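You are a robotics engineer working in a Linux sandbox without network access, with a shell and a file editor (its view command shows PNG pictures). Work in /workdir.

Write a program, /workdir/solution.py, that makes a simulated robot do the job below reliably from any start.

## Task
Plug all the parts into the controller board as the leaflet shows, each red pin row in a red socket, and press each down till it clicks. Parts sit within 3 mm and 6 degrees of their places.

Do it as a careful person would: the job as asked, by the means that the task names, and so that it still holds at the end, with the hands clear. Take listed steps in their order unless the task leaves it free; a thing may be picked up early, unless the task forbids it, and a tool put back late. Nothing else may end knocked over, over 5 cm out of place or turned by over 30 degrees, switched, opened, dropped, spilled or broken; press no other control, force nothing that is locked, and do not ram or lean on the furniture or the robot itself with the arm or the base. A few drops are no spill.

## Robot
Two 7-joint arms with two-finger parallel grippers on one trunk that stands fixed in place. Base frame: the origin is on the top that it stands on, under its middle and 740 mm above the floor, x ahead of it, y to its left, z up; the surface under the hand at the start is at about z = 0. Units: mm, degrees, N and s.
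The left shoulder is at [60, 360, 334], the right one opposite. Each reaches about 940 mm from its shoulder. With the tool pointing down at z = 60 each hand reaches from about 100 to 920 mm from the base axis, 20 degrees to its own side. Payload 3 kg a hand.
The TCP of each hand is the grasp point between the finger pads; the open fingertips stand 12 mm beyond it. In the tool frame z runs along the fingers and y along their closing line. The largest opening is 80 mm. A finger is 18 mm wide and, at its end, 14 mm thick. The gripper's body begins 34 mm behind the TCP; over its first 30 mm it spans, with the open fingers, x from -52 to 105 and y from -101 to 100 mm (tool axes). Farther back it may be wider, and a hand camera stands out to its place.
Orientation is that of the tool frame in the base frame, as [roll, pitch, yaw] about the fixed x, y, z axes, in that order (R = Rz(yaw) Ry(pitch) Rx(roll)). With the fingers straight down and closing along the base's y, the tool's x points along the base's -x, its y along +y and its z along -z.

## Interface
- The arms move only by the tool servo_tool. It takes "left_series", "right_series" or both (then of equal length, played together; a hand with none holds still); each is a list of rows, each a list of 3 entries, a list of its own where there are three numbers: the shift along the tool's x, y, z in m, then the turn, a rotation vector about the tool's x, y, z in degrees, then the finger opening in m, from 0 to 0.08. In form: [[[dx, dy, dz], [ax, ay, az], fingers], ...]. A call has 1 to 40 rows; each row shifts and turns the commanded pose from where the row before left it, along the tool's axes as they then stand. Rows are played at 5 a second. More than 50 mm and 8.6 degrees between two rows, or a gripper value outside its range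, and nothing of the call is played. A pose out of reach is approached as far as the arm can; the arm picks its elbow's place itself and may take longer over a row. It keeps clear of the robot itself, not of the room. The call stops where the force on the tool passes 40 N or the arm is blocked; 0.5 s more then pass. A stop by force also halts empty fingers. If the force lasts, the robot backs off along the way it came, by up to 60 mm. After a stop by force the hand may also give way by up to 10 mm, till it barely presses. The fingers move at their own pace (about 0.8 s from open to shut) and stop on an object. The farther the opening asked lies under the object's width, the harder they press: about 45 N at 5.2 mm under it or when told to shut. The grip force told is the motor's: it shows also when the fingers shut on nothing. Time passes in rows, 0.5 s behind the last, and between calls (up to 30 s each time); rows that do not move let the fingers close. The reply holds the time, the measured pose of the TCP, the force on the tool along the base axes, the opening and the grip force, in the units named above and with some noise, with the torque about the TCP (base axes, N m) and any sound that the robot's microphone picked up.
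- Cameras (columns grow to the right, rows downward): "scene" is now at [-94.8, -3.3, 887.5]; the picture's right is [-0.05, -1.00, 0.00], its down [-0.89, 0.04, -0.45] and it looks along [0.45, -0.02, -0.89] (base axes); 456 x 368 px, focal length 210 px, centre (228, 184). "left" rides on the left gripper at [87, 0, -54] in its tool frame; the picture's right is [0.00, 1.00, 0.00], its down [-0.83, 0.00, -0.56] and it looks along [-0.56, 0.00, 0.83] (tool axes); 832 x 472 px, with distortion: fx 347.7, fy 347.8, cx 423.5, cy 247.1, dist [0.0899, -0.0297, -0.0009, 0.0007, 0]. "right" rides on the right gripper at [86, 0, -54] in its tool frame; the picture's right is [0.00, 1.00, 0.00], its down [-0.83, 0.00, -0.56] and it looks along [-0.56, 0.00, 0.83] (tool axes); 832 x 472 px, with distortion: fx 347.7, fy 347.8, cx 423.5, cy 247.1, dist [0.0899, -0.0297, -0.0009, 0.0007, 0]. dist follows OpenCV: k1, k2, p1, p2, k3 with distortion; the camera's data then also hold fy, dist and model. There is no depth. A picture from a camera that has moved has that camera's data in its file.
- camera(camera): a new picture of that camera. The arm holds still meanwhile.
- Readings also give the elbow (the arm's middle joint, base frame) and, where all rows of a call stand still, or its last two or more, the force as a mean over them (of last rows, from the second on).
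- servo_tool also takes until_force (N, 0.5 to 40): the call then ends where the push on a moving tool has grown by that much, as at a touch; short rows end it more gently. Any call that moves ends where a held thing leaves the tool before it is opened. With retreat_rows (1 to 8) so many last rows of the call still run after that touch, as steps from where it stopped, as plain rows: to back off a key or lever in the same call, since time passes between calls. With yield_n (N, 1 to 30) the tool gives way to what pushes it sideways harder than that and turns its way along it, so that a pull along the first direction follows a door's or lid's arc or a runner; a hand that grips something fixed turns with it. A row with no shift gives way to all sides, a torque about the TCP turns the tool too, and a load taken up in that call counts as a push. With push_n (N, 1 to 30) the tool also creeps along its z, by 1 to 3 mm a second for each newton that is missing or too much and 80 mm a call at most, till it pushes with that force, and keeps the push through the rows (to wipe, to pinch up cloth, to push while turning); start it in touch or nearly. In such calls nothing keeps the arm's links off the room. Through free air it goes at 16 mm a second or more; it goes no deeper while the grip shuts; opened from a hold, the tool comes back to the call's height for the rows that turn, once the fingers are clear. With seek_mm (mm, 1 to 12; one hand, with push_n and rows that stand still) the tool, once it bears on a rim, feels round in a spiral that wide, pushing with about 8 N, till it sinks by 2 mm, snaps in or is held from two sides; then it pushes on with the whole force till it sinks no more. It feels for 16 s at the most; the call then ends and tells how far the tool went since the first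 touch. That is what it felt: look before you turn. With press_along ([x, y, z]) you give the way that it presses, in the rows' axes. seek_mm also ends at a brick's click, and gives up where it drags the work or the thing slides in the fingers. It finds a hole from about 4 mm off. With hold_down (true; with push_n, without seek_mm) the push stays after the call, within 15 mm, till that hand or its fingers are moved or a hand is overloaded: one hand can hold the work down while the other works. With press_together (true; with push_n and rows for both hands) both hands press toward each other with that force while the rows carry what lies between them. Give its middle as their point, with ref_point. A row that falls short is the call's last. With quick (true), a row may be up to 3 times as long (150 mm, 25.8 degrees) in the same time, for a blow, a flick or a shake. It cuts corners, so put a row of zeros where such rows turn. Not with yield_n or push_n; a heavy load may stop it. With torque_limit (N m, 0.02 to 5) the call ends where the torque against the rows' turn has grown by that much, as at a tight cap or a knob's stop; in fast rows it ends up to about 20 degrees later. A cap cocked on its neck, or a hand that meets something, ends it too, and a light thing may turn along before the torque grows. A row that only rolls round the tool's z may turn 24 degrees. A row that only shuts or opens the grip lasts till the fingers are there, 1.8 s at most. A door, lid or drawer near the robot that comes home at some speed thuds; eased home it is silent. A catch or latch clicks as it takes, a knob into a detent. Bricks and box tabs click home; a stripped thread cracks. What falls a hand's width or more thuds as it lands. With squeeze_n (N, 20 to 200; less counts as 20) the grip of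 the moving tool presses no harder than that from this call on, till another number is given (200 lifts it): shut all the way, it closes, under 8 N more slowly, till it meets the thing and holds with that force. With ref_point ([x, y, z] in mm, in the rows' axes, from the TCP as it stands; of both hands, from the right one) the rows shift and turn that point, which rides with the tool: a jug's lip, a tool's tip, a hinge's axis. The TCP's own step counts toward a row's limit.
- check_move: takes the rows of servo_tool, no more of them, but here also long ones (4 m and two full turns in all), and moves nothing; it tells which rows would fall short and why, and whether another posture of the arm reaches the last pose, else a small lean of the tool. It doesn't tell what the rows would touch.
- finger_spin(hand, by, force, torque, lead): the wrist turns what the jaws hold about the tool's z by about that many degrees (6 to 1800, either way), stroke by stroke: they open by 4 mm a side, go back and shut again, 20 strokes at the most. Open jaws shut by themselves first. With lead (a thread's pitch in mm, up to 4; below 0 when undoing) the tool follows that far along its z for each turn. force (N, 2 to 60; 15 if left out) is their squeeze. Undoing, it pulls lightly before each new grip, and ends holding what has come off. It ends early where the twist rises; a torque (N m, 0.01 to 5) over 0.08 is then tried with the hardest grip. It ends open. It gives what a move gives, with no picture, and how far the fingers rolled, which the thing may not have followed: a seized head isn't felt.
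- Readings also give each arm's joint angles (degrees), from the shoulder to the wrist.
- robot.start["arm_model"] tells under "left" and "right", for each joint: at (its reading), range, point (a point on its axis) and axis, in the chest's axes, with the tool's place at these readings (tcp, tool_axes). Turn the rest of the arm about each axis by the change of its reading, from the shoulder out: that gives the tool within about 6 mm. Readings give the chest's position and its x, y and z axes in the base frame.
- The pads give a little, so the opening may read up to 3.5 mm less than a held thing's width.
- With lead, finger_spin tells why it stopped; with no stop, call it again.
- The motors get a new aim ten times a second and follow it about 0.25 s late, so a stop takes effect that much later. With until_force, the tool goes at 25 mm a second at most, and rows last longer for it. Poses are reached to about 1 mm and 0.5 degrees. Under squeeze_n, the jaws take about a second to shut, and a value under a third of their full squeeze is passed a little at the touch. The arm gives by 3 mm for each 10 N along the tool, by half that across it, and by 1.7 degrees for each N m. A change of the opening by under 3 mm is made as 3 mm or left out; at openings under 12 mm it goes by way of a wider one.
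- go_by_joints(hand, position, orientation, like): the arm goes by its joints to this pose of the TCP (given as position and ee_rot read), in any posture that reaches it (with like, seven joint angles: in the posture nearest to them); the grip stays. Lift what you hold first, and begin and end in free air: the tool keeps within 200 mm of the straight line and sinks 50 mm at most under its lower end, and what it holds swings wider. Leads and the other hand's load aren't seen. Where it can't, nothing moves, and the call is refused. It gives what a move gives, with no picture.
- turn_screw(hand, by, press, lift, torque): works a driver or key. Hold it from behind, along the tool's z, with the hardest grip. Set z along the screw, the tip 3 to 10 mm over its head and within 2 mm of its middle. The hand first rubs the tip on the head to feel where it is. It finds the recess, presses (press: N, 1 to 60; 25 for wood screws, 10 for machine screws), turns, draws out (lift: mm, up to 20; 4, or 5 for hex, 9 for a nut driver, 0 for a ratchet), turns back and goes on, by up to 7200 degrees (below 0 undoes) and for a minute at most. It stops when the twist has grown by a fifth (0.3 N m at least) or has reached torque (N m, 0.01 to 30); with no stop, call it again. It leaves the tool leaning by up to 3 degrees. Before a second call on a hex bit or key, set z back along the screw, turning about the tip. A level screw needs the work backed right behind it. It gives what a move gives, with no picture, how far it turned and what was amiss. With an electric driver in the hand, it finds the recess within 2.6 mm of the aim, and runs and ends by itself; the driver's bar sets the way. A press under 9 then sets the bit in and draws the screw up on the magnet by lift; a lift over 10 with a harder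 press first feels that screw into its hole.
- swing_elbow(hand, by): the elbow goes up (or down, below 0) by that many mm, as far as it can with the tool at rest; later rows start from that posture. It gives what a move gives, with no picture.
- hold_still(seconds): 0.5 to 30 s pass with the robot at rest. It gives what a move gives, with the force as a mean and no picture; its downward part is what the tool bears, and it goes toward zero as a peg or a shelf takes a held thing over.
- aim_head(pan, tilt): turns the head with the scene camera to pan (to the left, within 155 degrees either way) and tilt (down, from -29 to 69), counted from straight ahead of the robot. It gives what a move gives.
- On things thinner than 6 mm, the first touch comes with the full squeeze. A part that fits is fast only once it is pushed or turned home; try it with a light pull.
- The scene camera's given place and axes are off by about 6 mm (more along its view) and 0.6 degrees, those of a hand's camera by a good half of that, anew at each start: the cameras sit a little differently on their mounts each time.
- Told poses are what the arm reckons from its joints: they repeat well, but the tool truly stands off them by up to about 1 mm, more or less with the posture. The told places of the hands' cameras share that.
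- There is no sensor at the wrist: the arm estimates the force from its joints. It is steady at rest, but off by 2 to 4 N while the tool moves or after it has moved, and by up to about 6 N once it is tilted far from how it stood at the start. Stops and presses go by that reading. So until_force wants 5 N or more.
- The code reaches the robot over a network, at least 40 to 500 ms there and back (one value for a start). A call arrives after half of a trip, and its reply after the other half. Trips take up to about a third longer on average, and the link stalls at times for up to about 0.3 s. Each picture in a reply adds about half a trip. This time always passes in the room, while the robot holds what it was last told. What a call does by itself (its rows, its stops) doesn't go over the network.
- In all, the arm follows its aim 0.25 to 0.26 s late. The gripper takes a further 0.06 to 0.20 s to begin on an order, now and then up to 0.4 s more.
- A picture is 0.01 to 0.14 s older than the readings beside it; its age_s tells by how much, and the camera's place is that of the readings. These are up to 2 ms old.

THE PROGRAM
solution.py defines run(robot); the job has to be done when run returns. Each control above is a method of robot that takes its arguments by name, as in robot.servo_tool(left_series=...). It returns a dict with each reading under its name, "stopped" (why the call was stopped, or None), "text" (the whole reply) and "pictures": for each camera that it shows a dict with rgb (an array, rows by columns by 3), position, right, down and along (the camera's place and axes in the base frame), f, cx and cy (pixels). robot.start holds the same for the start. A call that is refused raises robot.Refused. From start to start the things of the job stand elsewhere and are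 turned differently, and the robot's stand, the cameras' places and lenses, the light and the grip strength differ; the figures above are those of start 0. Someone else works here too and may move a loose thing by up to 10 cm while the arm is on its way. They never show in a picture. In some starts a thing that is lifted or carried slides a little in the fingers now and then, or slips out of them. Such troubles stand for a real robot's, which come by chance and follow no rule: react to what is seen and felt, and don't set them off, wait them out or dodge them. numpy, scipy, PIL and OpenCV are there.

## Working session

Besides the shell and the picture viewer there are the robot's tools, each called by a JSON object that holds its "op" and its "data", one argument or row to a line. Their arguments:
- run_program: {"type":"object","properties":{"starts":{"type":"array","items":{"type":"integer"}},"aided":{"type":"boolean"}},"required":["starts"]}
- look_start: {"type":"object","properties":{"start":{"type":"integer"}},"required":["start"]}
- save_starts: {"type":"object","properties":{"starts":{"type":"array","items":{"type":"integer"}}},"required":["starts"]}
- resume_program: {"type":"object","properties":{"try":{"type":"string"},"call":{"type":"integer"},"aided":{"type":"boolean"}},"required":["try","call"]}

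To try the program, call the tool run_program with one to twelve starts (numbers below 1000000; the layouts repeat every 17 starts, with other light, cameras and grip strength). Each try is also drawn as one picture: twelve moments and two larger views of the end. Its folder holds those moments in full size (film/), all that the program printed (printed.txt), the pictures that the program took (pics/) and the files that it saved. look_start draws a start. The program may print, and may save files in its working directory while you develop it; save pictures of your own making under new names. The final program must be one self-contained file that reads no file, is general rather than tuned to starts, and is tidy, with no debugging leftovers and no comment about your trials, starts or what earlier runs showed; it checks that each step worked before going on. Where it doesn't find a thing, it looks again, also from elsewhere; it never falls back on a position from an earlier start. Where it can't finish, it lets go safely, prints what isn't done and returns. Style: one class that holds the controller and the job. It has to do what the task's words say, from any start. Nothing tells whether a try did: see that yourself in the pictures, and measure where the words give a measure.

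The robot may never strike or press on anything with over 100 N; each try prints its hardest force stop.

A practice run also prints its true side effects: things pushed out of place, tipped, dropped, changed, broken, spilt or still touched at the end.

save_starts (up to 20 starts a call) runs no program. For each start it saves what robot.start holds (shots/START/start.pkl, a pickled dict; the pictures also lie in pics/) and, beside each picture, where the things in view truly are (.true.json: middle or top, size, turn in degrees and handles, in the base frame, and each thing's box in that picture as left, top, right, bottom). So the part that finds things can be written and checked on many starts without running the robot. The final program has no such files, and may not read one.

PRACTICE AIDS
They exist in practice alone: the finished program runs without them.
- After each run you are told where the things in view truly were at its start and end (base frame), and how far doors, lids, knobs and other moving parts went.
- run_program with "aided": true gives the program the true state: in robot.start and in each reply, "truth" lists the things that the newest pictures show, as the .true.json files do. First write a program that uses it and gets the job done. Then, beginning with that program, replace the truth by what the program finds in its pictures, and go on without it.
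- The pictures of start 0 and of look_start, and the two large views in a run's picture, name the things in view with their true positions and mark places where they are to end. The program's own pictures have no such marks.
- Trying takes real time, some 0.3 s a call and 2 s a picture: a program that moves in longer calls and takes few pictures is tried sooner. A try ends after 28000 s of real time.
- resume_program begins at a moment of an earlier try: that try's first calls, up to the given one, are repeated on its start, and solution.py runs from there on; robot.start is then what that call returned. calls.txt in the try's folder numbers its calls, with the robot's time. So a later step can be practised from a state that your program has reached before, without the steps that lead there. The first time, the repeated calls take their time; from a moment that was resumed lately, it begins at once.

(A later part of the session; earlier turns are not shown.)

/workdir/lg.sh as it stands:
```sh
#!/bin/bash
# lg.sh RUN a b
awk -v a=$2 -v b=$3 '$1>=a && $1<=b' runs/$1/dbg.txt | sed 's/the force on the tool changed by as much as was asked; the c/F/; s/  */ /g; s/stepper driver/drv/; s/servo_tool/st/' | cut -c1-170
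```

```bash
cd /workdir; cat src/g_look.py src/h_stock.py
```

```text
    # ----- looking -----

    def ground(self, without=None):
        """The boxes that a loose part can lie on."""
        return np.vstack([placed(self.mat, np.vstack([TABLE.boxes, TRAY.boxes])), placed(self.board, BOARD_HULL),
                          *[placed(part.pose, part.kind.hull) for part in self.lying(without) if part.step]])

    def lying(self, *without):
        """The parts that are in no hand."""
        return [part for part in self.parts if part.pose is not None and part not in without]

    def plugged(self):
        return [part for part in self.parts if part.step]

    def loose(self, without=None):
        return [part for part in self.lying(without) if part.step is None]

    def over_board(self, T):
        return (np.abs((inverse(self.board) @ T)[:2, 3]) < BOARD.size[:2] / 2 + 5).all()

    def seats(self, step):
        """The poses in which a step's part sits in the board."""
        kind, x, y = step
        return self.board @ shift(x, y, SEAT) @ kind.twins[:1 if kind is KNOB else 2]

    def move_board(self, T):
        """Take a new pose for the board and for the parts in it."""
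        for part in self.plugged():
            part.pose = T @ inverse(self.board) @ part.pose
        self.board = T

    def scenery(self, without=None):
        """The boxes that the arms have to keep off."""
        if self.mat is None:
            return UNKNOWN_ROOM
        return np.vstack([self.ground(without), placed(self.mat, FENCES), placed(self.leaflet, LEAFLET),
                          self.clutter, *[placed(part.pose, part.kind.hull) for part in self.loose(without)]])

    def around(self, *without, board=True):
        """What is known to be in the pictures, as one shape."""
        things = [(self.mat, TABLE), (self.mat, TRAY),
                  (np.eye(4), shaped(np.vstack([placed(self.leaflet, swollen(LEAFLET, 3)), self.clutter])))]
        things += [(part.pose, shaped(swollen(part.kind.hull, 1))) for part in self.lying(*without)]
        things += [(self.tool(hand) @ part.grip, shaped(swollen(part.kind.hull, 1)))
                   for hand, part in self.held.items() if part not in (None, *without)]
        return joined(*things, *[(self.board, BOARD)] * board)

    def look(self, hand):
        """A picture from a hand's camera, with the parts of the robot that may hide things in it."""
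        self.glide(hand, rest=1)
        picture = self.listen(self.robot.camera(camera=hand))["pictures"][hand]
        other, tool = OTHER[hand], self.tool(hand)
        balls = arm_shape(self.arms[other], self.joints(other)[None])[1][0]
        robot = np.vstack([placed(tool, swollen(hand_boxes(self.width(hand) + 2.5)[:6], 1)),
                           placed(self.tool(other), swollen(hand_boxes(self.width(other) + 2.5), 1.5)),
                           [box(ball, [1.8 * radius] * 3) for ball, radius in zip(balls, ARM_RADII)],
                           swollen(self.stand, 6)])
        return Record(lens=self.lens[hand], image=picture["rgb"].astype(np.float32) / 255, hand=hand,
                      pose=tool @ self.mount[hand], robot=shaped(robot))

    def look_from(self, hands, target, ways, costs):
        """A picture of a point, or None, by the cheapest of the ways: heading, downward pitch, roll, distance."""
        rot = turn("z", ways[:, 0]) @ turn("y", np.minimum(ways[:, 1], 90) - 90) @ LOOKING_DOWN @ turn("z", ways[:, 2])
        cameras, offers = pose(rot, target - rot[..., 2] * ways[:, 3:]), []
        for hand in hands:
            busy = self.held[OTHER[hand]] is not None
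            q, cost = self.postures(hand, cameras @ inverse(self.mount[hand]), self.load(hand), self.scenery(), 12,
                                    self.joints(OTHER[hand]) if busy else None)
            offers += [(cost[k] + costs[k], hand, q[k], busy) for k in np.argsort(cost + costs)[:2]]
        for cost, hand, q, busy in sorted(offers, key=lambda offer: offer[0]):
            if cost < 25 and self.travel(hand, q, other_stays=busy):
                return self.look(hand)
        return None

    def look_at(self, hand, target, distance, heading, pitch, leeway=20):
        """Take the camera to where it looks at a point along about this heading and downward pitch."""
        ways = grid(np.arange(-leeway, leeway + 1, 20), (0, 10, 20), (-30, 0, 30), (0, 25, 60))
        return self.look_from([hand], target, ways + [heading, pitch, 0, distance],
                              np.abs(ways) @ [0.6 / leeway ** 0.7, 0.12, 0.05, 0.1])

    def close_views(self, spot):
        """Two pictures of a spot from different sides."""
        ways = grid(np.arange(0, 360, 40) + self.random.uniform(0, 40), (58, 76), range(0, 360, 45), (170, 240))
        costs, views = (ways[:, 1] - 58) / 15 + (ways[:, 3] - 170) / 15, []
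        for _ in range(2):
            view = self.look_from(HANDS, spot, ways, costs)
            if view:
                views.append(view)
                along = (turn("z", ways[:, 0]) @ turn("y", ways[:, 1]))[..., 0]
                costs = costs + np.maximum(42 - angle(along, view.pose[:3, 2]), 0) / 4
        return views

    # ----- getting to know the work place -----

    def find_kit(self, views):
        """Find the mat with the board on it, and the leaflet behind it, in pictures from high up."""
        shape = joined((np.eye(4), TRAY), (np.eye(4), shaped(BOARD.boxes[:2], BOARD.colour[:2])))
        patches = [whole_picture(view, TABLE) for view in views]
        places = grid(range(180, 600, 30), range(-360, 361, 30), range(-170, 0, 10))
        T = pose(turn("z", places[:, 2]), places * [1, 1, 0])
        T = climb(shape, patches, T[np.argsort(-rate(shape, patches, T, 12))[:6]], (15, 15, 0), (0, 0, 4),
                  (8, 8, 4, 4, 2, 2, 2))[0]
        if judge(shape, patches, T).mean < 0.8:
            return False
        self.mat = T
        self.move_board(T)
        self.find_leaflet(views)
        return True

    def find_leaflet(self, views):
        """Find the line behind the mat where the bare table ends and the leaflet begins."""
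        places = grid(range(-150, 151, 20), range(134, 330, 8), range(-16, 17, 4))
        T = self.mat @ pose(turn("z", places[:, 2]), places * [1, 1, 0])
        patches = [whole_picture(view, joined((self.mat, TABLE), (self.mat, TRAY))) for view in views]
        T = T[np.argsort(-rate(LEAFLET_FOOT, patches, T, 4))[:6]]
        self.leaflet = climb(LEAFLET_FOOT, patches, T, (8, 5, 0), (0, 0, 2), (3, 3, 1.5, 1.5, 1, 1))[0]

    def sight_board(self, view, turns=(0,)):
        """The pose of the bare board as one picture shows it, or None."""
        patches = cuts([view], corners(placed(self.board, BOARD.boxes)), 20, self.around(board=False))
        found = []
        for T in self.board @ pose(turn("z", np.array(turns))):
            T = climb(BOARD, patches, np.array([T] * 3), (5, 5, 3), (0.2, 0.2, 1), (3, 3, 1.5, 1.5, 0.7, 0.7))[0]
            found.append(judge(BOARD, patches, align(BOARD, patches, T, 50, 50, smears=(2, 2, 1, 1, 0.5, 0.5, 0, 0))))
        found = max(found, key=lambda one: one.score)
        return found.pose if found.mean > 1.2 and found.seen > 0.5 else None

    def sight_pads(self, views, mount, opening):
        """Where the camera sees the point between its hand's open pads, given about how it is mounted."""
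        shape, hidden = finger_pads(opening), placed(shift(y=opening / 2), PAD_COVERS)
        hidden = shaped(np.vstack([hidden, placed(HALF_TURNS[1], hidden)]))
        patches = [cut(Record(lens=view.lens, image=view.image, pose=mount, robot=hidden), corners(shape.boxes), 6,
                       NOTHING) for view in views]
        return (inverse(mount) @ align(shape, patches, np.eye(4), 20, 1e-3, smears=(3, 2, 2, 1, 1, 0.5, 0, 0)))[:3, 3]

    def calibrate(self, hand):
        """Learn how a camera truly sits on its hand, from the board and the hand's own pads."""
        views, cameras, boards = [], [], []
        for heading, pitch in ((0, 75), (-90, 55), (-170, 75), (-45, 65), (45, 70)):
            view = self.look_at(hand, carry(self.board, PCB * UP), 230, heading * SIDE[hand], pitch)
            board = view and self.sight_board(view, (0,) if boards else (0, 180))
            if board is not None:
                self.move_board(upright(board))
                views.append(view)
                cameras.append(view.pose)
                boards.append(inverse(view.pose) @ board @ shift(z=PCB))
            if len(views) == 3:
                break
        else:
            return []
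        board_at = lambda x: self.board @ twist([*x[6:9], 0, 0, x[9]])

        def misfit(x, pads):
            error = twist(x[:6])
            off = untwist(inverse(board_at(x) @ shift(z=PCB)) @ np.array(cameras) @ error @ np.array(boards))
            return np.r_[(off / np.repeat([0.5, 0.002], 3)).ravel(), x[:6] / np.repeat([3, 0.006], 3),
                         board_at(x)[2, 3] / 2, carry(self.mount[hand] @ error, pads).ravel() / 0.3]

        x = least_squares(misfit, np.zeros(10), loss="soft_l1", x_scale="jac", args=(np.zeros((0, 3)),)).x
        pads = self.sight_pads(views, self.mount[hand] @ twist(x[:6]), self.width(hand))
        x = least_squares(misfit, x, loss="soft_l1", x_scale="jac", args=(pads,)).x
        self.move_board(board_at(x))
        for camera in (self.mount[hand], *[view.pose for view in views]):
            camera[:] = camera @ twist(x[:6])
        return views

    def survey(self, hand, places):
        """Pictures straight down on places given in the mat's frame."""
        views = [self.look_at(hand, carry(self.mat, (x, y, MAT)), 280, heading, 85, 40) for x, y, heading in places]
        return [view for view in views if view]

    def get_bearings(self, jitter=0):
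        """Find the kit, calibrate the cameras on it, and take pictures of all that lies round it."""
        for hand in HANDS:
            self.asked[hand] = 80
            self.glide(hand, shift(z=max(350 - self.tool(hand)[2, 3], 1)) @ self.tool(hand))
        overviews = []
        for x, y in ((330, 190), (430, 260), (260, 130)):
            overviews += [self.look_at(hand, np.array([x, y * SIDE[hand], 0]), 480, 0, 85) for hand in HANDS]
            if self.find_kit([view for view in overviews if view]):
                break
        else:
            return []
        near, wide, boards = [], [], []
        for hand in HANDS:
            self.travel(OTHER[hand], self.rest_posture(OTHER[hand]))
            views, side = self.calibrate(hand), SIDE[hand]
            if not views:
                return []
            boards.append(self.board)
            near += views
            places = [(-250 * side, -90, -60 * side), (-230 * side, 90, 0)] + [(-450 * side, 30, 0)] * (jitter > 0)
            wide += self.survey(hand, self.random.normal(places, jitter))
        self.move_board(boards[0] @ twist(untwist(inverse(boards[0]) @ boards[1]) / 2))
        self.mat = self.board @ pose(turn("z", 180 * (self.board[1, 0] * self.mat[1, 0] < 0)))
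        patches = [whole_picture(view, shaped(placed(self.board, BOARD.boxes[:2]))) for view in wide]
        self.mat = align(TRAY, patches, self.mat, (20, 20, 0.01), (0.01, 0.01, 10), smears=(2, 1, 1, 0))
        self.find_leaflet(wide)
        return near + wide
    # ----- finding the parts -----

    def missing(self):
        """The kinds of which fewer parts are known than the leaflet asks for, once for each lacking part."""
        return [kind for kind in KINDS for _ in range(sum(step[0] is kind for step in STEPS)
                                                      - sum(part.kind is kind for part in self.parts))]

    def top_view(self, views):
        """Points a little over the ground, 2 mm apart, and how much each colour stands out there."""
        xs, ys = np.arange(-680, 681, 2), np.arange(-320, 321, 2)
        points = carry(self.mat, grid(xs, ys, [0]))
        on_mat = (np.abs(grid(xs, ys)) < TRAY.size[:2] / 2).all(1)
        floors = np.vstack([placed(self.mat, TRAY.boxes), placed(self.board, swollen(BOARD.boxes[1:2], 3))])
        points[on_mat, 2] = in_lots(lambda lot: floor_heights(lot, floors), points[on_mat, :2], 9000).clip(0)
        points[:, 2] += 7
        total, weights, around = np.zeros((len(COLOUR), len(points)), np.float32), 1e-6, self.around()
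        for view in views:
            patch = whole_picture(view, around)
            v, u, seen = sighted(patch, points)
            weight = seen * (200 / np.linalg.norm(points - view.pose[:3, 3], axis=1)).astype(np.float32) ** 2
            total += np.maximum(evidence(patch, range(len(COLOUR)))[:, v, u], 0) * weight
            weights = weights + weight
        taken = np.vstack([swollen(self.stand, 12), swollen(self.clutter, 12),
                           placed(self.leaflet, swollen(LEAFLET, 3))])
        total *= in_lots(lambda lot: point_gaps(lot, taken).min(1), points, 2000) > 2
        colours = (total / weights).reshape(-1, len(xs), len(ys))
        thick = cv2.morphologyEx(colours.max(0), cv2.MORPH_OPEN, np.ones((3, 3), np.uint8))
        return points.reshape(len(xs), len(ys), 3), np.minimum(colours, thick)

    def note_clutter(self, points, colours):
        """Whatever stands out and is broader than any part is something to keep off."""
        foreign = (blur(colours[COLOUR["foreign"]], 1) > 1.8).astype(np.uint8)
        disc = cv2.getStructuringElement(cv2.MORPH_ELLIPSE, (27, 27))
        broad = cv2.morphologyEx(foreign, cv2.MORPH_OPEN, disc)
        for _ in range(15):
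            broad = cv2.dilate(broad, None) & foreign
        cells = points[5::10, 5::10][blur(broad.astype(np.float32), 3)[5::10, 5::10] > 0.3]
        self.clutter = placed(pose(self.mat[:3, :3], cells * [1, 1, 0]), blocks(((26, 26), 0, 0, 0, 40)))[:, 0]

    def patches_at(self, views, spot, kind, without=None, count=3):
        """The clearest few pictures of the place where a part may be."""
        room, around, found = corners(box(spot, [0.8 * np.linalg.norm(kind.shape.size)] * 3)), self.around(without), []
        for view in sorted(views, key=lambda view: np.linalg.norm(view.pose[:3, 3] - spot)):
            patch = cut(view, room, 3, around) if len(found) < count else None
            if patch and sighted(patch, spot + 4 * UP + grid((-6, 0, 6), (-6, 0, 6), [0]))[2].mean() > 0.6:
                found.append(patch)
        return found

    def likely_spots(self, points, colours, tried):
        """New pairs of a missing kind and a cell where its colours stand out, in or near the mat above all."""
        heats, spots = {}, []
        far = np.maximum(np.abs(carry(inverse(self.mat), points)[..., :2]) - TRAY.size[:2] / 2, 0).max(-1)
        for kind in [kind for kind in KINDS if kind in self.missing()]:
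            heat = blur(colours[kind.shape.palette].max(0) + colours[kind.shape.colour[0]], kind.shape.size.max() / 10)
            heat = (heat - 0.4) / (1 + (far / 120) ** 2)
            for other, spot in self.empty + [(other, points[peak]) for other, peak in tried]:
                if other is kind:
                    heat[np.linalg.norm(points[..., :2] - spot[:2], axis=-1) < 10] = 0
            for _ in range(self.missing().count(kind) + 2):
                peak = np.unravel_index(heat.argmax(), heat.shape)
                spots += [(kind, peak)] if heat[peak] > 0 else []
                heat[np.linalg.norm(points - points[peak], axis=-1) < 0.8 * kind.shape.size.max()] = 0
            heats[kind] = heat
        for _, peak in spots[:] if tried or len(self.missing()) < 6 else ():
            for kind, heat in heats.items():
                spots += [(kind, peak)] if heat[peak] > 0 else []
                heat[np.linalg.norm(points - points[peak], axis=-1) < 12] = 0
        return spots

    def in_socket(self, step, patches):
        """The best fit of a step's part if it stands in its socket, pressed home or not."""
        return max((refine(step[0], patches, shift(z=z) @ self.seats(step)[0], SNUG) for z in (0, step[0].entry - 1)),
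                   key=lambda found: found.edges)

    def note_part(self, kind, T):
        """Add a part if one of its kind is missing and no other is in that place."""
        others = np.vstack([NOTHING.boxes, *[placed(part.pose, part.kind.hull) for part in self.lying()]])
        if kind in self.missing() and box_gaps(placed(T, kind.hull), others).min() > -2:
            self.parts.append(Record(kind=kind, pose=alike(kind, T, self.board), lead=0.0, grip=None, hold=None,
                                     step=None, fast=False, pressed=False, tries=0))

    def take_stock(self, views, first=False):
        """Add the missing parts that the pictures show, the surest first."""
        tried = {}
        if first:
            self.note_clutter(*self.top_view(views))
        for step in [step for step in self.open_steps() if step[0] in self.missing() and not first]:
            patches = self.patches_at(views, middle_of(step[0], self.seats(step)[0]), step[0])
            found = patches and self.in_socket(step, patches)
            if found and found.share > 0.52 and found.mean > -0.3:
                self.note_part(step[0], found.pose)
        for least, spill in ((22, 0.35), (14, 0.7), (9, 1.5)):
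            if not self.missing():
                return
            points, colours = self.top_view(views)
            for kind, peak in self.likely_spots(points, colours, tried):
                patches = self.patches_at(views, points[peak], kind)
                tried[kind, peak] = patches and search(kind, patches, points[peak], self.ground())
            offers = [(kind, found) for (kind, _), found in tried.items() if found]
            for kind, found in sorted(offers, key=lambda offer: -offer[1].edges - offer[1].score / 60):
                if found.edges > least and found.spill < min(spill, found.mean + 0.4):
                    self.note_part(kind, found.pose)

    def forget(self, part, spot):
        """Give up where a part was thought to be, and look for it round that spot."""
        covered = [other for other in self.loose() if np.linalg.norm(other.pose[:2, 3] - spot[:2]) < 50]
        self.parts = [other for other in self.parts if other is not part and other not in covered]
        hand, (x, y, _) = HANDS[int(spot[1] < 0)], carry(inverse(self.mat), spot)
        places = [(x + 45 * way, y.clip(-110, 90), 40 * (way - SIDE[hand])) for way in (-1, 1)]
        self.take_stock(self.survey(hand, places))

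    def inspect(self, part):
        """Measure a loose part from close by; tells whether it is where it was thought to be."""
        kind, spot = part.kind, middle_of(part.kind, part.pose)
        patches = self.patches_at(self.close_views(spot), spot, kind, part)
        found = patches and search(kind, patches, spot, self.ground(), [part.pose])
        plain = found and found.share > 0.2 and found.edges > (5 if found.share > 0.3 else 10.5)
        if not (plain and found.mean > found.spill - 0.9):
            self.empty += [(kind, spot)] * (part.tries == 0)
            self.forget(part, spot)
            return False
        part.pose, part.lead = grounded(kind, alike(kind, found.pose, part.pose), self.ground()), found.lead
        for step in self.open_steps():
            if step[0] is kind and apart(self.seats(step)[0], found.pose)[0] < kind.entry + 3:
                standing = self.in_socket(step, patches)
                part.pose = standing.pose if 1.25 * standing.edges > found.edges else part.pose
        return True

    def start_afresh(self):
        """Look the whole work place over again, from other places, for all parts that are not plugged in."""
        views = self.get_bearings(jitter=25)
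        if views:
            self.parts = self.plugged()
            self.take_stock(views)

    def locate(self, kind):
        """A loose part of a kind, measured just now; one that lies on the board comes first."""
        self.empty = []
        for attempt in range(4):
            if not any(part.kind is kind for part in self.loose()) or (kind in self.missing() and not attempt):
                self.start_afresh()
            parts = sorted([part for part in self.loose() if part.kind is kind],
                           key=lambda part: part.tries - 5 * self.over_board(part.pose))
            if parts and self.inspect(parts[0]):
                return parts[0]
        raise Setback("it is nowhere to be seen")

    def measure(self, part, views, T, doubt, slip=None, better=1.04, guesses=()):
        """Fit a part that should be at T. It may also have slipped, if that explains the pictures so much better."""
        kind = part.kind
        patches = cuts(views, corners(placed(T, kind.hull)), 14, self.around(part))
        need(patches, "it is out of sight")
        found = refine(kind, patches, T, doubt, part.lead)
        if slip:
            starts = climb(kind.shape, patches, np.array([T] * 4), *slip[:2], (1, 0.7, 0.5, 0.3), *slip[2:])
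            guesses = np.array(sorted(guesses, key=lambda guess: -edge_match(kind.shape, patches, guess)[0]))
            starts = [*distinct(kind, np.array([T, *starts]), 1.5, 5, 3), *distinct(kind, guesses, 2, 5, 2)]
            slipped = max((refine(kind, patches, start, slip, part.lead, T) for start in starts),
                          key=lambda one: one.edges)
            found = right_way_up(kind, patches, slipped if slipped.edges > better * found.edges + 0.2 else found)
        found.pose, found.patches = alike(kind, found.pose, T), patches
        return found

    def board_patches(self, view, spot, *without):
        window = box([*spot[:2], SEAT - 6], (110, 100, 12), self.board[:3, :3])
        patches = cuts([view], corners(window), 0, self.around(*without, board=False))
        need(patches, "the board is out of sight")
        return patches

    def track_board(self, view, spot, reach, rises=(0,)):
        """The pose of the board with all that is in it, if it may have slid so far and risen by such heights."""
        patches, slides = self.board_patches(view, spot, *self.plugged()), np.arange(-reach, reach + 1, 1.5)
        shape = joined((np.eye(4), SOCKETS), *[(inverse(self.board) @ part.pose, part.kind.shape)
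                                               for part in self.plugged()])
        match, found = lambda T: edge_match(shape, patches, T)[0], []
        for rise in rises:
            T = max(pose(at=grid(slides, slides, [rise])) @ self.board, key=match)
            doubt = (5, 3) if rise else ((4, 4, 0.1), (0.05, 0.05, 1))
            found.append(align(shape, patches, T, *doubt, smears=(3, 3, 2, 2, 1, 1, 0.5)))
        return max(found, key=match)

    def sight_sockets(self, view, spot):
        """Correct the board's pose by the bare sockets round a spot; the worse they fit, the wider the search."""
        before, found = self.board, []
        for reach, rises, enough, far in ((0, (), 0.55, 1), (3, (0,), 0.24, 4.5), (6, (-5, 0, 5), 0.22, 15)):
            self.move_board(self.track_board(view, spot, reach, rises) if reach else before)
            patches = self.board_patches(view, spot)
            T = align(SOCKETS, patches, self.board, (2, 2, 0.8), (0.3, 0.3, 1), smears=(2, 1, 0.5, 0, 0))
            found.append((edge_match(SOCKETS, patches, T)[1], T))
            share, T = max(found, key=lambda one: one[0])
            if share > enough and np.linalg.norm(carry(T @ inverse(before), spot) - spot) < far:
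                return self.move_board(T)
            self.move_board(before)
        raise Setback("the board is not where it was")
```

```bash
cd /workdir; cat src/f_motion.py
```

```text
HANDS = ("left", "right")
OTHER = {"left": "right", "right": "left"}
SIDE = {"left": 1, "right": -1}


class Assembler:
    """Drives the two arms and plugs the kit's parts into the controller board."""

    def __init__(self, robot):
        self.robot = robot
        self.reading = robot.start
        self.arms = {hand: read_arm(robot.start, hand) for hand in HANDS}
        self.stand, self.barred = stand_boxes(self.arms, 70, 18), stand_boxes(self.arms, 102, 40)
        self.aim = {hand: self.tool(hand) for hand in HANDS}
        self.asked = {hand: robot.start[hand + "_width"] for hand in HANDS}
        self.held = dict.fromkeys(HANDS)
        self.lens = {hand: read_lens(robot.start["pictures"][hand]) for hand in HANDS}
        self.mount = {hand: inverse(self.tool(hand)) @ told_pose(robot.start["pictures"][hand]) for hand in HANDS}
        self.board = self.mat = self.leaflet = None
        self.clutter = np.zeros((0, 5, 3))
        self.parts, self.empty = [], []
        self.clicks = 0
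        self.random = np.random.default_rng(0)

    # ----- readings and plain moves -----

    def tool(self, hand):
        rot = Rotation.from_euler("xyz", self.reading[hand + "_ee_rot"], degrees=True).as_matrix()
        return pose(rot, self.reading[hand + "_position"])

    def joints(self, hand):
        return np.array(self.reading[hand + "_joint angles"], float)

    def width(self, hand):
        return self.reading[hand + "_width"]

    def force(self, hand):
        return np.array(self.reading[hand + "_force"], float)

    def listen(self, reply):
        self.clicks += bool(re.search(r"heard:.*(snap|click)", reply["text"]))
        return reply

    def moved(self, hand, reply, goal):
        """Take in the reply to a move; tells whether the tool got to the goal, give or take its load."""
        self.reading = self.listen(reply)
        slack = 5 + 0.4 * np.linalg.norm(self.force(hand))
        arrived = not reply["stopped"] and apart(self.tool(hand), goal)[0] < slack
        self.aim[hand] = goal if arrived else self.tool(hand)
        need("left the tool" not in (reply["stopped"] or ""), "it slips out of the fingers")
        return arrived

    def glide(self, hand, *stations, pace=25.0, rest=0, **options):
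        """Lead the tool in straight lines through the poses; tells whether it got there."""
        rows, here, fingers = [], self.aim[hand], float(np.clip(self.asked[hand], 0, 80)) / 1000
        for there in stations:
            way, spin = there[:3, 3] - here[:3, 3], untwist(inverse(here) @ there)[3:]
            count = int(max(np.linalg.norm(way) / pace, np.degrees(np.linalg.norm(spin)) / 7)) + 1
            for _ in range(count):
                step = here[:3, :3].T @ way / count
                here = here @ twist(np.r_[step, spin / count])
                rows.append(([(step / 1000).tolist(), np.degrees(spin / count).tolist(), fingers], here))
        rows += [([[0, 0, 0], [0, 0, 0], fingers], here)] * rest
        for first in range(0, len(rows), 40):
            series, poses = zip(*rows[first:first + 40])
            if not self.moved(hand, self.robot.servo_tool(**{hand + "_series": list(series)}, **options), poses[-1]):
                return False
        return True

    def fingers(self, hand, opening):
        self.asked[hand] = opening
        self.glide(hand, rest=1)

    def swing(self, hand, q):
        """Move by the joints to a posture; where the robot declines, in shorter moves."""
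        goal = arm_shape(self.arms[hand], q[None])[0][0]
        try:
            reply = self.robot.go_by_joints(
                hand=hand, position=goal[:3, 3].tolist(), like=q.tolist(),
                orientation=Rotation.from_matrix(goal[:3, :3]).as_euler("xyz", degrees=True).tolist())
        except self.robot.Refused:
            if np.abs(q - self.joints(hand)).max() < 20:
                return self.glide(hand, goal, pace=15)
            way = np.linspace(self.joints(hand), q, 4)[1:]
            return all(self.swing(hand, p) and np.abs(p - self.joints(hand))[3:].max() < 12 for p in way)
        return self.moved(hand, reply, goal)

    # ----- room to move -----

    def load(self, hand, opening=None):
        """The boxes that ride with a tool, in its frame."""
        boxes = hand_boxes(self.width(hand) if opening is None else opening)
        part = self.held[hand]
        return boxes if part is None else np.vstack([boxes, placed(part.grip, part.kind.hull)])

    def spacing(self, hand, q, load, other):
        """The gap (mm) that each of the postures q (n, 7) leaves to the other arm in its posture `other`."""
        tools, balls = arm_shape(self.arms[hand], q)
        other_tool, other_balls = arm_shape(self.arms[OTHER[hand]], other[None])
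        boxes, other_boxes = placed(tools, load), placed(other_tool, self.load(OTHER[hand]))
        spans = np.linalg.norm(balls[:, :, None] - other_balls[:, None], axis=-1) - ARM_RADII
        gaps = [spans, point_gaps(balls, other_boxes), point_gaps(other_balls, boxes)]
        links = np.min([(gap.min(-1) - ARM_RADII).min(-1) for gap in gaps], 0)
        return np.minimum(links - 12, box_gaps(boxes, other_boxes, 50).min(-1))

    def room(self, hand, q, load, scenery, other=None):
        """The least gap that each of the postures leaves; the other arm is at rest unless told otherwise."""
        tools, balls = arm_shape(self.arms[hand], q)
        boxes = placed(tools, load)
        own = [0, 1, 2, 3, 6, 7]
        gaps = [box_gaps(boxes, np.vstack([scenery, self.barred])),
                (point_gaps(balls[:, 2:], scenery).min(-1) - ARM_RADII[2:]) / 2,
                point_gaps(balls[:, 8:], self.stand).min(-1) - ARM_RADII[8:],
                point_gaps(balls[:, own], boxes).min(-1) - ARM_RADII[own]]
        other = self.rest_posture(OTHER[hand]) if other is None else other
        return np.min([gap.min(-1) for gap in gaps] + [self.spacing(hand, q, load, other)], 0)

    def postures(self, hand, tools, load, scenery, gap, other=None):
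        """The best posture for each tool pose, and its cost (infinite where there is none)."""
        arm = self.arms[hand]
        q, index = solve_arm(arm, tools)
        cost = awkwardness(arm, q) + np.abs(q - self.joints(hand)).max(-1) / 45
        best, least = np.zeros((len(tools), 7)), np.full(len(tools), np.inf)
        for _ in range(4):
            order = np.lexsort((cost, index))
            tried = order[np.unique(index[order], return_index=True)[1]]
            tried = tried[np.isfinite(cost[tried])]
            if not len(tried):
                break
            free = self.room(hand, q[tried], load, scenery, other) >= gap
            best[index[tried[free]]], least[index[tried[free]]] = q[tried[free]], cost[tried[free]]
            last = np.zeros((len(tools), 7))
            last[index[tried]] = q[tried]
            cost[np.isfinite(least[index]) | (np.abs(q - last[index]).max(-1) < 15)] = np.inf
        return best, least

    def route(self, hand, goal):
        """Postures to pass on the way to the goal, so that each swing between them is clear."""
        arm, load, scenery = self.arms[hand], self.load(hand), self.scenery()
        start, other = self.joints(hand), self.joints(OTHER[hand])

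        def clear(a, b):
            share = np.linspace(0, 1, int(np.abs(b - a).max() / 2) + 4)[:, None]
            q = a + share * (b - a)
            at = arm_shape(arm, q)[0][:, :3, 3]
            if (np.linalg.norm(at - at[0] - share * (at[-1] - at[0]), axis=1).max() > 170
                    or at[:, 2].min() < min(at[0, 2], at[-1, 2]) - 40):
                return False
            gaps = self.room(hand, q, load, scenery, other)
            ends = np.linalg.norm(at - at[[0, -1], None], axis=-1) * 0.15 + gaps[[0, -1], None] - 2
            return (gaps >= np.minimum(ends.min(0), 14)).all()

        if clear(start, goal):
            return [goal]
        nodes = [start, goal]
        for end in (start, goal):
            T = arm_shape(arm, end[None])[0][0]
            for away in (shift(z=60) @ T, shift(z=150) @ T, shift(-40, 0, 260) @ T, T @ shift(z=-70),
                         shift(0, 120 * SIDE[hand], 80) @ T):
                path = follow(arm, end, away)
                nodes += [] if path is None else [path[-1]]
            nodes.append(np.r_[self.rest_posture(hand)[:6], end[6]])
        nodes.append((start + goal) / 2)
        blocked, passed = set(), set()
        for attempt in range(3):
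            q = np.array(nodes)
            free = self.room(hand, q, load, scenery, other) > 5
            free[:2] = True
            times = np.abs(q[:, None] - q).max(-1) / 45 + 1.2
            while True:
                graph = times * (free[:, None] & free)
                for a, b in blocked:
                    graph[a, b] = graph[b, a] = 0
                before = dijkstra(graph, indices=0, return_predecessors=True)[1]
                if before[1] < 0 or len(blocked) > 120 * (attempt + 1):
                    break
                chain = [1]
                while chain[0]:
                    chain.insert(0, before[chain[0]])
                for leg in zip(chain, chain[1:]):
                    if leg not in passed:
                        (passed if clear(*q[list(leg)]) else blocked).add(leg)
                        if leg in blocked:
                            break
                else:
                    return list(q[chain[1:]])
            share = self.random.random((25, 1))
            extra = start + share * (goal - start) + self.random.normal(0, 25, (25, 7)) - [0, 20, 0, 0, 0, 0, 0]
            nodes += list(np.clip(extra, arm.range[:, 0] + 12, arm.range[:, 1] - 12))
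        return None

    def rest_posture(self, hand):
        """Drawn up and back over the arm's own side, with the wrist's roll left as it is."""
        walls = NOTHING.boxes if self.mat is None else placed(self.mat, FENCES[2:])
        outward = np.clip((point_gaps(self.arms[hand].shoulder[None], walls).min() - 165) / 6, 0, 12)
        return np.array([-outward, -45, 0, 125, 0, 85, self.joints(hand)[6].clip(-170, 90)])

    def travel(self, hand, goal, other_stays=False):
        """Take the arm to a posture, after sending the other arm out of the way if need be."""
        other = OTHER[hand]
        if np.abs(goal - self.joints(hand)).max() < 0.3:
            return True
        for attempt in range(int(other_stays), 3):
            fits = attempt or self.spacing(hand, goal[None], self.load(hand), self.joints(other))[0] > 40
            way = self.route(hand, goal) if fits else None
            if way is not None and all(self.swing(hand, q) for q in way):
                return True
            if attempt == 0:
                self.travel(other, self.rest_posture(other), other_stays=True)
            elif attempt == 1 and self.tool(hand)[2, 3] < 200:
                self.glide(hand, shift(z=70) @ self.aim[hand], pace=5, until_force=12)
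        return False

    def stances(self, hand, starts, ends, load):
        """Postures at the tool poses `starts` from which it can go straight on to `ends`, and their costs."""
        arm, scenery = self.arms[hand], self.scenery()
        q, cost = self.postures(hand, starts, load, scenery, 4)
        for k in np.nonzero(np.isfinite(cost))[0]:
            path = follow(arm, q[k], ends[k])
            free = path is not None and self.room(hand, path[-1:], PALM[-1:], scenery)[0] > 3
            cost[k] = cost[k] + awkwardness(arm, path[-1]) if free else np.inf
        return q, cost
```

```bash
cd /workdir; ./lg.sh 023_start81 150 260 | cut -c1-170 | grep -v -e '! st F' | head -70
```

```text
 153 284.8 look_at left [376.0, 84.6, 82.0] 185 90.30 25 100 -> None (0.5)
 153 284.8 side_view right -> [] (0.5)
 153 284.8 measure 1 d [0.0, 0.2, 0.1] 0.2 deg e22.3 sh0.63 m0.4 sp0.3 seen0.90 lead2204
 153 284.8 board [0.0, 0.0, -0.1] sh0.65
 156 289.6 board [0.2, -0.3, -0.1] sh0.55
 157 291.8 push_in False from [0.1, -0.1, 45.2] to [-0.1, 0.2, 8.8] F [-0.7, 0.0, 2.2]
 160 294.1 track 3 [-0.1, 0.1, 0.1]
 165 302.5 look_at left [376.2, 84.4, 81.9] 185 90.30 25 100 -> None (0.5)
 165 302.5 side_view right -> [] (0.5)
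 165 302.5 measure 1 d [-0.0, 0.1, 0.1] 0.1 deg e22.3 sh0.63 m0.5 sp0.3 seen0.90 lead2517
 165 302.5 board [0.2, 0.2, -0.2] sh0.66
 168 307.1 board [-0.2, 0.1, 0.1] sh0.55
 174 314.6 press 15 from [0.5, 0.1, 2.9] to [0.3, 0.4, 2.8] F [0.9, -1.7, 1.2]
 181 321.2 press 35 from [0.3, 0.4, 2.8] to [-0.3, 0.2, 2.7] F [-0.3, -1.6, 1.3]
 183 322.0 measure 1 d [-0.1, 0.0, 0.2] 0.5 deg e7.6 sh0.49 m-1.4 sp0.3 seen0.87 lead2682
 183 322.0 board [0.4, 0.9, 0.4] sh0.54
 183 322.0 push_in True from [0.4, -0.2, 45.3] to [0.5, -0.2, 2.5] F [-0.5, -1.5, 1.2]
 187 330.2 measure 1 d [0.7, -2.4, 0.7] 1.2 deg e10.9 sh0.45 m0.2 sp0.0 seen0.98 lead336
 187 330.2 track 3 [0.3, 1.0, 0.0]
 187 330.2 measure 1 d [0.4, -1.6, 2.6] 4.1 deg e9.5 sh0.35 m0.1 sp0.0 seen1.03 lead355
 187 330.2 stands drv [view] -> 2.58 (2.1)
 199 346.2 press 35 from [0.2, 0.4, 16.4] to [0.7, -0.1, 16.4] F [-0.7, 1.3, 1.3]
 201 348.4 press_home drv -> None (0.2)
 208 357.4 measure 2 d [0.5, -3.8, 0.1] 1.0 deg e25.5 sh0.55 m0.3 sp0.0 seen1.02 lead362
 208 357.4 track 3 [-0.1, -0.0, 0.0]
 208 357.4 measure 2 d [0.6, -3.7, 0.1] 0.9 deg e25.5 sh0.55 m0.3 sp0.0 seen1.02 lead362
 208 357.4 stands drv [view view] -> inf (3.1)
 208 357.4 secure SETBACK it does not click home
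 208 357.4 plug_in SETBACK it does not click home
 208 357.4 fit SETBACK it does not click home
 208 357.4 FIT 1 drv
 214 365.5 inspect drv <[378.1, 82.1, 32.6] z[-0.02, 0.01, 1.0] y-89> lead324 True (2)
 214 365.5 choose_grip drv left [x9/20 a0 tip[0, 0, 10] sk0 c0.7] (2)
 218 372.5 measure 1 d [-0.4, 0.2, 0.1] 1.3 deg e29.2 sh0.60 m0.6 sp0.0 seen1.05 lead493
 221 377.6 reach None dz 0.0
 222 378.6 grasp left w 8.0 28.2 F [0.4, 1.4, 0.9] short [0.3, -0.0, 0.3]
 225 381.0 track 3 [1.0, -0.1, 0.5]
 229 388.6 measure 1 d [0.2, -0.1, 0.1] 1.7 deg e21.6 sh0.53 m0.7 sp0.3 seen0.81 lead556
 232 390.9 measure 1 d [-0.0, 0.0, -0.0] 0.1 deg e16.1 sh0.48 m0.4 sp0.3 seen0.81 lead619
 232 390.9 board [-0.4, -0.5, -0.3] sh0.64
 235 394.9 board [-0.2, 0.0, 0.2] sh0.54
 243 406.3 press 15 from [-0.2, -0.0, 5.9] to [0.0, 0.5, 3.4] F [1.8, 2.9, 3.7]
 245 408.3 ! st None heard: snap
 246 409.1 press 35 click from [0.0, 0.5, 3.4] to [0.2, 0.4, 0.8] F [-0.4, 4.0, 4.9]
 246 409.1 push_in True click from [0.1, 0.8, 45.5] to [0.2, 0.4, 0.8] F [-0.4, 4.0, 4.9]
 250 413.6 measure 1 d [0.0, 0.1, 0.3] 0.8 deg e24.7 sh0.54 m0.8 sp0.0 seen1.03 lead232
 250 413.6 stands drv [view] -> 0.29 (0.3)
 250 413.6 FIT 2 drv
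 256 419.8 inspect drv <[476.5, 189.7, 16.6] z[0.01, -0.01, -1.0] y179> lead411 True (2)
 256 419.8 choose_grip drv right [y20/31 a171 tip[-1, 0, 4] sk0 c0.7] (3)
```

```bash
cd /workdir; ./lg.sh 023_start80 170 275 | cut -c1-170 | grep -v -e '! st F' | head -40; echo; ./lg.sh 023_start79 540 590 | cut -c1-170 | grep -v -e '! st F' | head -30; echo;  ./lg.sh 023_start77 285 330 | cut -c1-170 | grep -v -e '! st F' | head -30
```

```text
 172 337.2 measure 2 d [-0.3, -0.4, -1.0] 0.7 deg e18.3 sh0.59 m0.1 sp0.8 seen1.02 lead502
 172 337.2 measure 1 d [-0.1, 0.0, -0.3] 0.1 deg e17.3 sh0.60 m1.0 sp0.2 seen1.01 lead664
 175 345.3 reach dz 0.0
 176 346.4 grasp right w 7.7 45.1 F [-1.2, -1.8, 3.1] short [-0.4, -0.1, 0.4]
 182 353.0 measure 2 d [-0.2, -0.3, 0.4] 0.8 deg e21.4 sh0.56 m0.3 sp0.1 seen0.92 lead637
 182 353.0 hand_over left [drv -10 44] -> right (7.5)
 187 366.5 measure 1 d [-0.1, -0.0, 0.1] 0.7 deg e16.7 sh0.56 m0.2 sp0.2 seen0.87 lead738
 187 366.5 board [-0.4, 0.4, -0.3] sh0.67
 188 370.4 ! st the held thing left the tool; the commanded pose is now the 
 188 370.4 push_in SETBACK it slips out of the fingers
 188 370.4 plug_in SETBACK it slips out of the fingers
 188 370.4 fit SETBACK it slips out of the fingers
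 197 384.9 take_stock [view view] -> None (9.0)
 197 384.9 forget drv [375.7, 50.1, 99.3] -> None (9.2)
 197 384.9 FIT 2 drv
 205 404.9 find_kit [view view] -> True (2.5)
 215 421.5 calibrate left -> [view view view] (4.3)
 234 450.9 calibrate right -> [view view view] (4.8)
 243 463.2 get_bearings -> [view view view view view view] (17.6)
 243 463.2 take_stock [view view view view view view] -> None (78.8)
 243 463.2 start_afresh -> None (96.4)
 250 503.2 inspect drv <[373.0, 49.1, 38.3] z[-0.6, 0.01, 0.8] y-90> lead310 True (2)
 250 503.2 choose_grip drv right [x9/20 a9 tip[0, -1, 11] sk0 c0.7] (2)
 256 515.5 measure 1 d [-0.8, 0.1, 0.0] 1.4 deg e19.1 sh0.57 m0.8 sp0.2 seen1.00 lead603
 259 521.2 reach None dz 0.0
 260 522.5 grasp right w 7.7 45.2 F [-2.6, 0.8, -1.4] short [0.0, 0.3, -0.2]
 263 525.2 track 3 [-0.2, 0.0, 0.0]
 267 533.6 measure 1 d [0.5, -0.1, 0.1] 1.9 deg e27.1 sh0.57 m1.0 sp0.3 seen1.00 lead755
 270 538.1 measure 1 d [0.1, -0.0, -0.1] 0.4 deg e26.8 sh0.58 m0.7 sp0.3 seen1.01 lead857
 270 538.1 board [0.1, 0.2, -0.1] sh0.66
 273 542.6 board [-0.0, 0.0, -0.0] sh0.62

 540 980.7 reach 0.20 dz 0.0
 541 982.0 grasp right w 17.7 30.0 F [-0.1, -0.5, -0.9] short [0.1, -0.1, -0.2]
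 546 987.8 measure 1 d [0.8, -0.4, 3.3] 14.6 deg e11.4 sh0.52 m-0.5 sp0.1 seen1.08 lead0
 546 987.8 look_at left [489.3, -200.5, 62.5] 185 152.10 25 100 -> None (0.3)
 547 989.8 side_view right -> [] (0.3)
 547 989.8 measure 1 d [0.6, -0.3, 3.5] 7.8 deg e19.9 sh0.52 m-0.6 sp0.0 seen1.14 lead0
 547 989.8 choose_meeting right [x4/15 a5 tip[0, 2, 10] sk0 c1.3] (4)
 554 1004.0 measure 2 d [1.6, 2.9, -0.7] 0.9 deg e9.0 sh0.38 m-0.5 sp0.0 seen1.01 lead0
 554 1004.0 measure 1 d [0.3, 0.1, -0.2] 0.0 deg e4.4 sh0.29 m0.1 sp0.0 seen0.93 lead0
 557 1011.7 reach dz 0.0
 560 1016.8 grasp SETBACK the fingers do not get hold of it
 560 1016.8 hand_over SETBACK the fingers do not get hold of it
 560 1016.8 fit SETBACK the fingers do not get hold of it
 567 1031.4 put_down right -> None (0.7)
 567 1031.4 FIT 8 blue fuse
 575 1042.9 inspect blue fuse <[394.5, 140.5, 21.9] z[0.71, 0.7, 0.06] y40> lead0 True (2)
 575 1042.9 choose_grip blue fuse right [y18/34 a86 tip[1, 0, -4] sk1 c2.1] (13)
 581 1066.4 measure 1 d [0.3, -0.0, 0.1] 0.2 deg e24.2 sh0.72 m2.6 sp0.0 seen0.99 lead0
 585 1073.8 reach 0.79 dz 0.5
 586 1075.1 grasp right w 17.4 29.9 F [0.3, 0.7, 0.1] short [1.2, -0.0, 0.2]

 298 556.5 measure 1 d [-0.0, 0.5, -0.6] 0.7 deg e29.4 sh0.61 m-0.0 sp0.2 seen1.08 lead1088
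 299 560.4 ! go_by_joints the held thing left the tool; the commanded pose is now the 
 299 560.4 travel SETBACK it slips out of the fingers
 299 560.4 plug_in SETBACK it slips out of the fingers
 299 560.4 fit SETBACK it slips out of the fingers
 308 573.5 take_stock [view view] -> None (3.8)
 308 573.5 forget card reader [386.1, 63.8, 100.3] -> None (4.0)
 308 573.5 FIT 4 card reader
 314 583.8 inspect card reader <[427.0, 1.1, 19.4] z[-0.09, -0.3, -0.95] y63> lead206 True (2)
 314 583.8 choose_grip card reader left [y24/34 a166 tip[6, 0, 5] sk1 c1.3] (4)
 318 593.8 measure 1 d [-0.0, 0.2, -0.0] 1.0 deg e46.7 sh0.51 m2.3 sp0.0 seen1.02 lead597
 322 600.8 reach 0.87 dz 0.0
 323 602.1 grasp left w 22.9 25.1 F [-1.3, -1.9, 0.4] short [0.1, 0.6, -0.1]
 328 607.6 measure 1 d [-0.0, -0.3, 0.1] 1.3 deg e46.6 sh0.51 m0.2 sp0.3 seen1.16 lead893
 328 607.6 choose_meeting left [x26/37 a0 tip[0, 0, 2] sk0 c0.9] (2)
```

```bash
cd /workdir; ./lg.sh 023_start81 100 153 | cut -c1-170 | head -70
```

```text
 100 195.9 measure 1 d [-0.4, -0.6, -0.1] 4.6 deg e32.1 sh0.52 m0.3 sp0.0 seen0.98 lead276
 100 195.9 stands drv [view] -> 1.53 (0.4)
 100 195.9 FIT 1 drv
 106 202.5 inspect drv <[420.5, 356.2, 9.6] z[-0.17, -0.87, 0.46] y88> lead248 True (2)
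 106 202.5 choose_grip drv left [y20/32 a78 tip[0, 0, -5] sk0 c0.9] (7)
 110 216.6 measure 1 d [-0.0, -0.0, 0.1] 0.7 deg e37.1 sh0.65 m1.4 sp0.4 seen1.01 lead569
 113 221.7 reach None dz 0.0
 114 222.7 grasp left w 19.9 27.8 F [1.0, 1.5, -0.4] short [-0.0, 0.2, -0.0]
 119 227.8 measure 1 d [0.1, -0.1, 0.1] 0.6 deg e65.9 sh0.60 m0.3 sp0.3 seen1.10 lead1079
 119 227.8 choose_meeting left [y12/24 a2 tip[-3, 0, 10] sk0 c0.8] (2)
 127 240.9 measure 2 d [-0.2, 1.4, 0.1] 3.0 deg e17.9 sh0.34 m-0.9 sp0.3 seen1.07 lead1362
 127 240.9 measure 1 d [0.5, -0.0, 0.1] 0.1 deg e18.2 sh0.39 m-0.4 sp0.3 seen1.04 lead1716
 130 248.5 reach dz 0.0
 131 249.7 grasp right w 11.2 27.8 F [-3.6, 0.5, 5.2] short [-0.2, -0.2, 0.5]
 137 254.9 measure 2 d [-0.1, -2.9, 0.9] 0.9 deg e30.0 sh0.63 m-0.1 sp0.4 seen0.95 lead1599
 137 254.9 hand_over left [drv -45 44] -> right (7.6)
 141 264.6 measure 1 d [0.1, 0.4, 0.2] 0.3 deg e21.5 sh0.61 m0.4 sp0.3 seen0.90 lead1901
 141 264.6 board [-0.8, -0.0, -0.5] sh0.65
 144 268.8 board [-0.1, -0.2, -0.1] sh0.55
 145 273.7 ! st F 
 145 273.7 push_in False from [-0.4, 1.3, 45.5] to [0.5, 0.5, 8.5] F [-0.7, 0.1, 3.0]
 148 276.0 track 3 [-0.2, -0.0, 0.1]
 153 284.8 look_at left [376.0, 84.6, 82.0] 185 90.30 25 100 -> None (0.5)
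 153 284.8 side_view right -> [] (0.5)
 153 284.8 measure 1 d [0.0, 0.2, 0.1] 0.2 deg e22.3 sh0.63 m0.4 sp0.3 seen0.90 lead2204
 153 284.8 board [0.0, 0.0, -0.1] sh0.65
```

```bash
cd /workdir; ls runs/023_start81 runs/023_start81/film | head -50; ls runs/023_start81/pics | tail -4; tail -3 runs/023_start81/calls.txt | cut -c1-300; for s in 77 78 79 80 81 82 83; do echo -n "$s: "; grep -A1 -B1 stands runs/023_start$s/dbg.txt | tail -45 | grep -e measure | tail -14 | sed -E 's/.*d \[(.*)\] ([0-9.]+) deg.*/\2/' | tr '\n' ' '; echo; done
```

```text
runs/023_start81:
calls.pkl
calls.txt
dbg.txt
film
film.png
pics
printed.txt
snaps.pkl
solution.py

runs/023_start81/film:
00_0s.png
01_46s.png
02_115s.png
03_192s.png
04_268s.png
05_374s.png
06_514s.png
07_706s.png
08_920s.png
09_1140s.png
10_1334s.png
11_1479s.png
972_left.json
972_left.png
975_left.json
975_left.png
922 1476.7 s go_by_joints
923 1477.9 s servo_tool
924 1479.3 s servo_tool
77: 1.1 1.0 1.1 1.0 0.4 1.0 1.6 1.6 0.5 3.3 0.2 0.6 1.0 0.3 
78: 1.1 0.9 1.2 1.2 0.8 0.1 0.8 1.0 1.5 0.9 0.5 0.3 1.2 0.4 
79: 1.1 1.3 0.4 0.6 0.5 0.8 0.3 0.2 0.3 0.6 0.7 0.4 0.2 0.9 
80: 1.9 1.2 0.4 2.4 1.3 0.8 0.1 0.3 0.7 0.7 2.1 0.8 0.5 0.9 
81: 0.5 0.2 1.2 0.3 0.9 2.2 0.3 1.5 0.5 0.3 0.7 1.3 1.1 0.3 
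82: 0.7 1.4 1.0 1.4 0.3 0.9 0.7 1.5 1.2 2.8 0.6 0.8 1.3 0.1 
83: 0.7 1.8 0.4 1.1 0.9 0.4 0.5 0.5 0.6 0.2 0.5 0.7 0.7 0.9 
```

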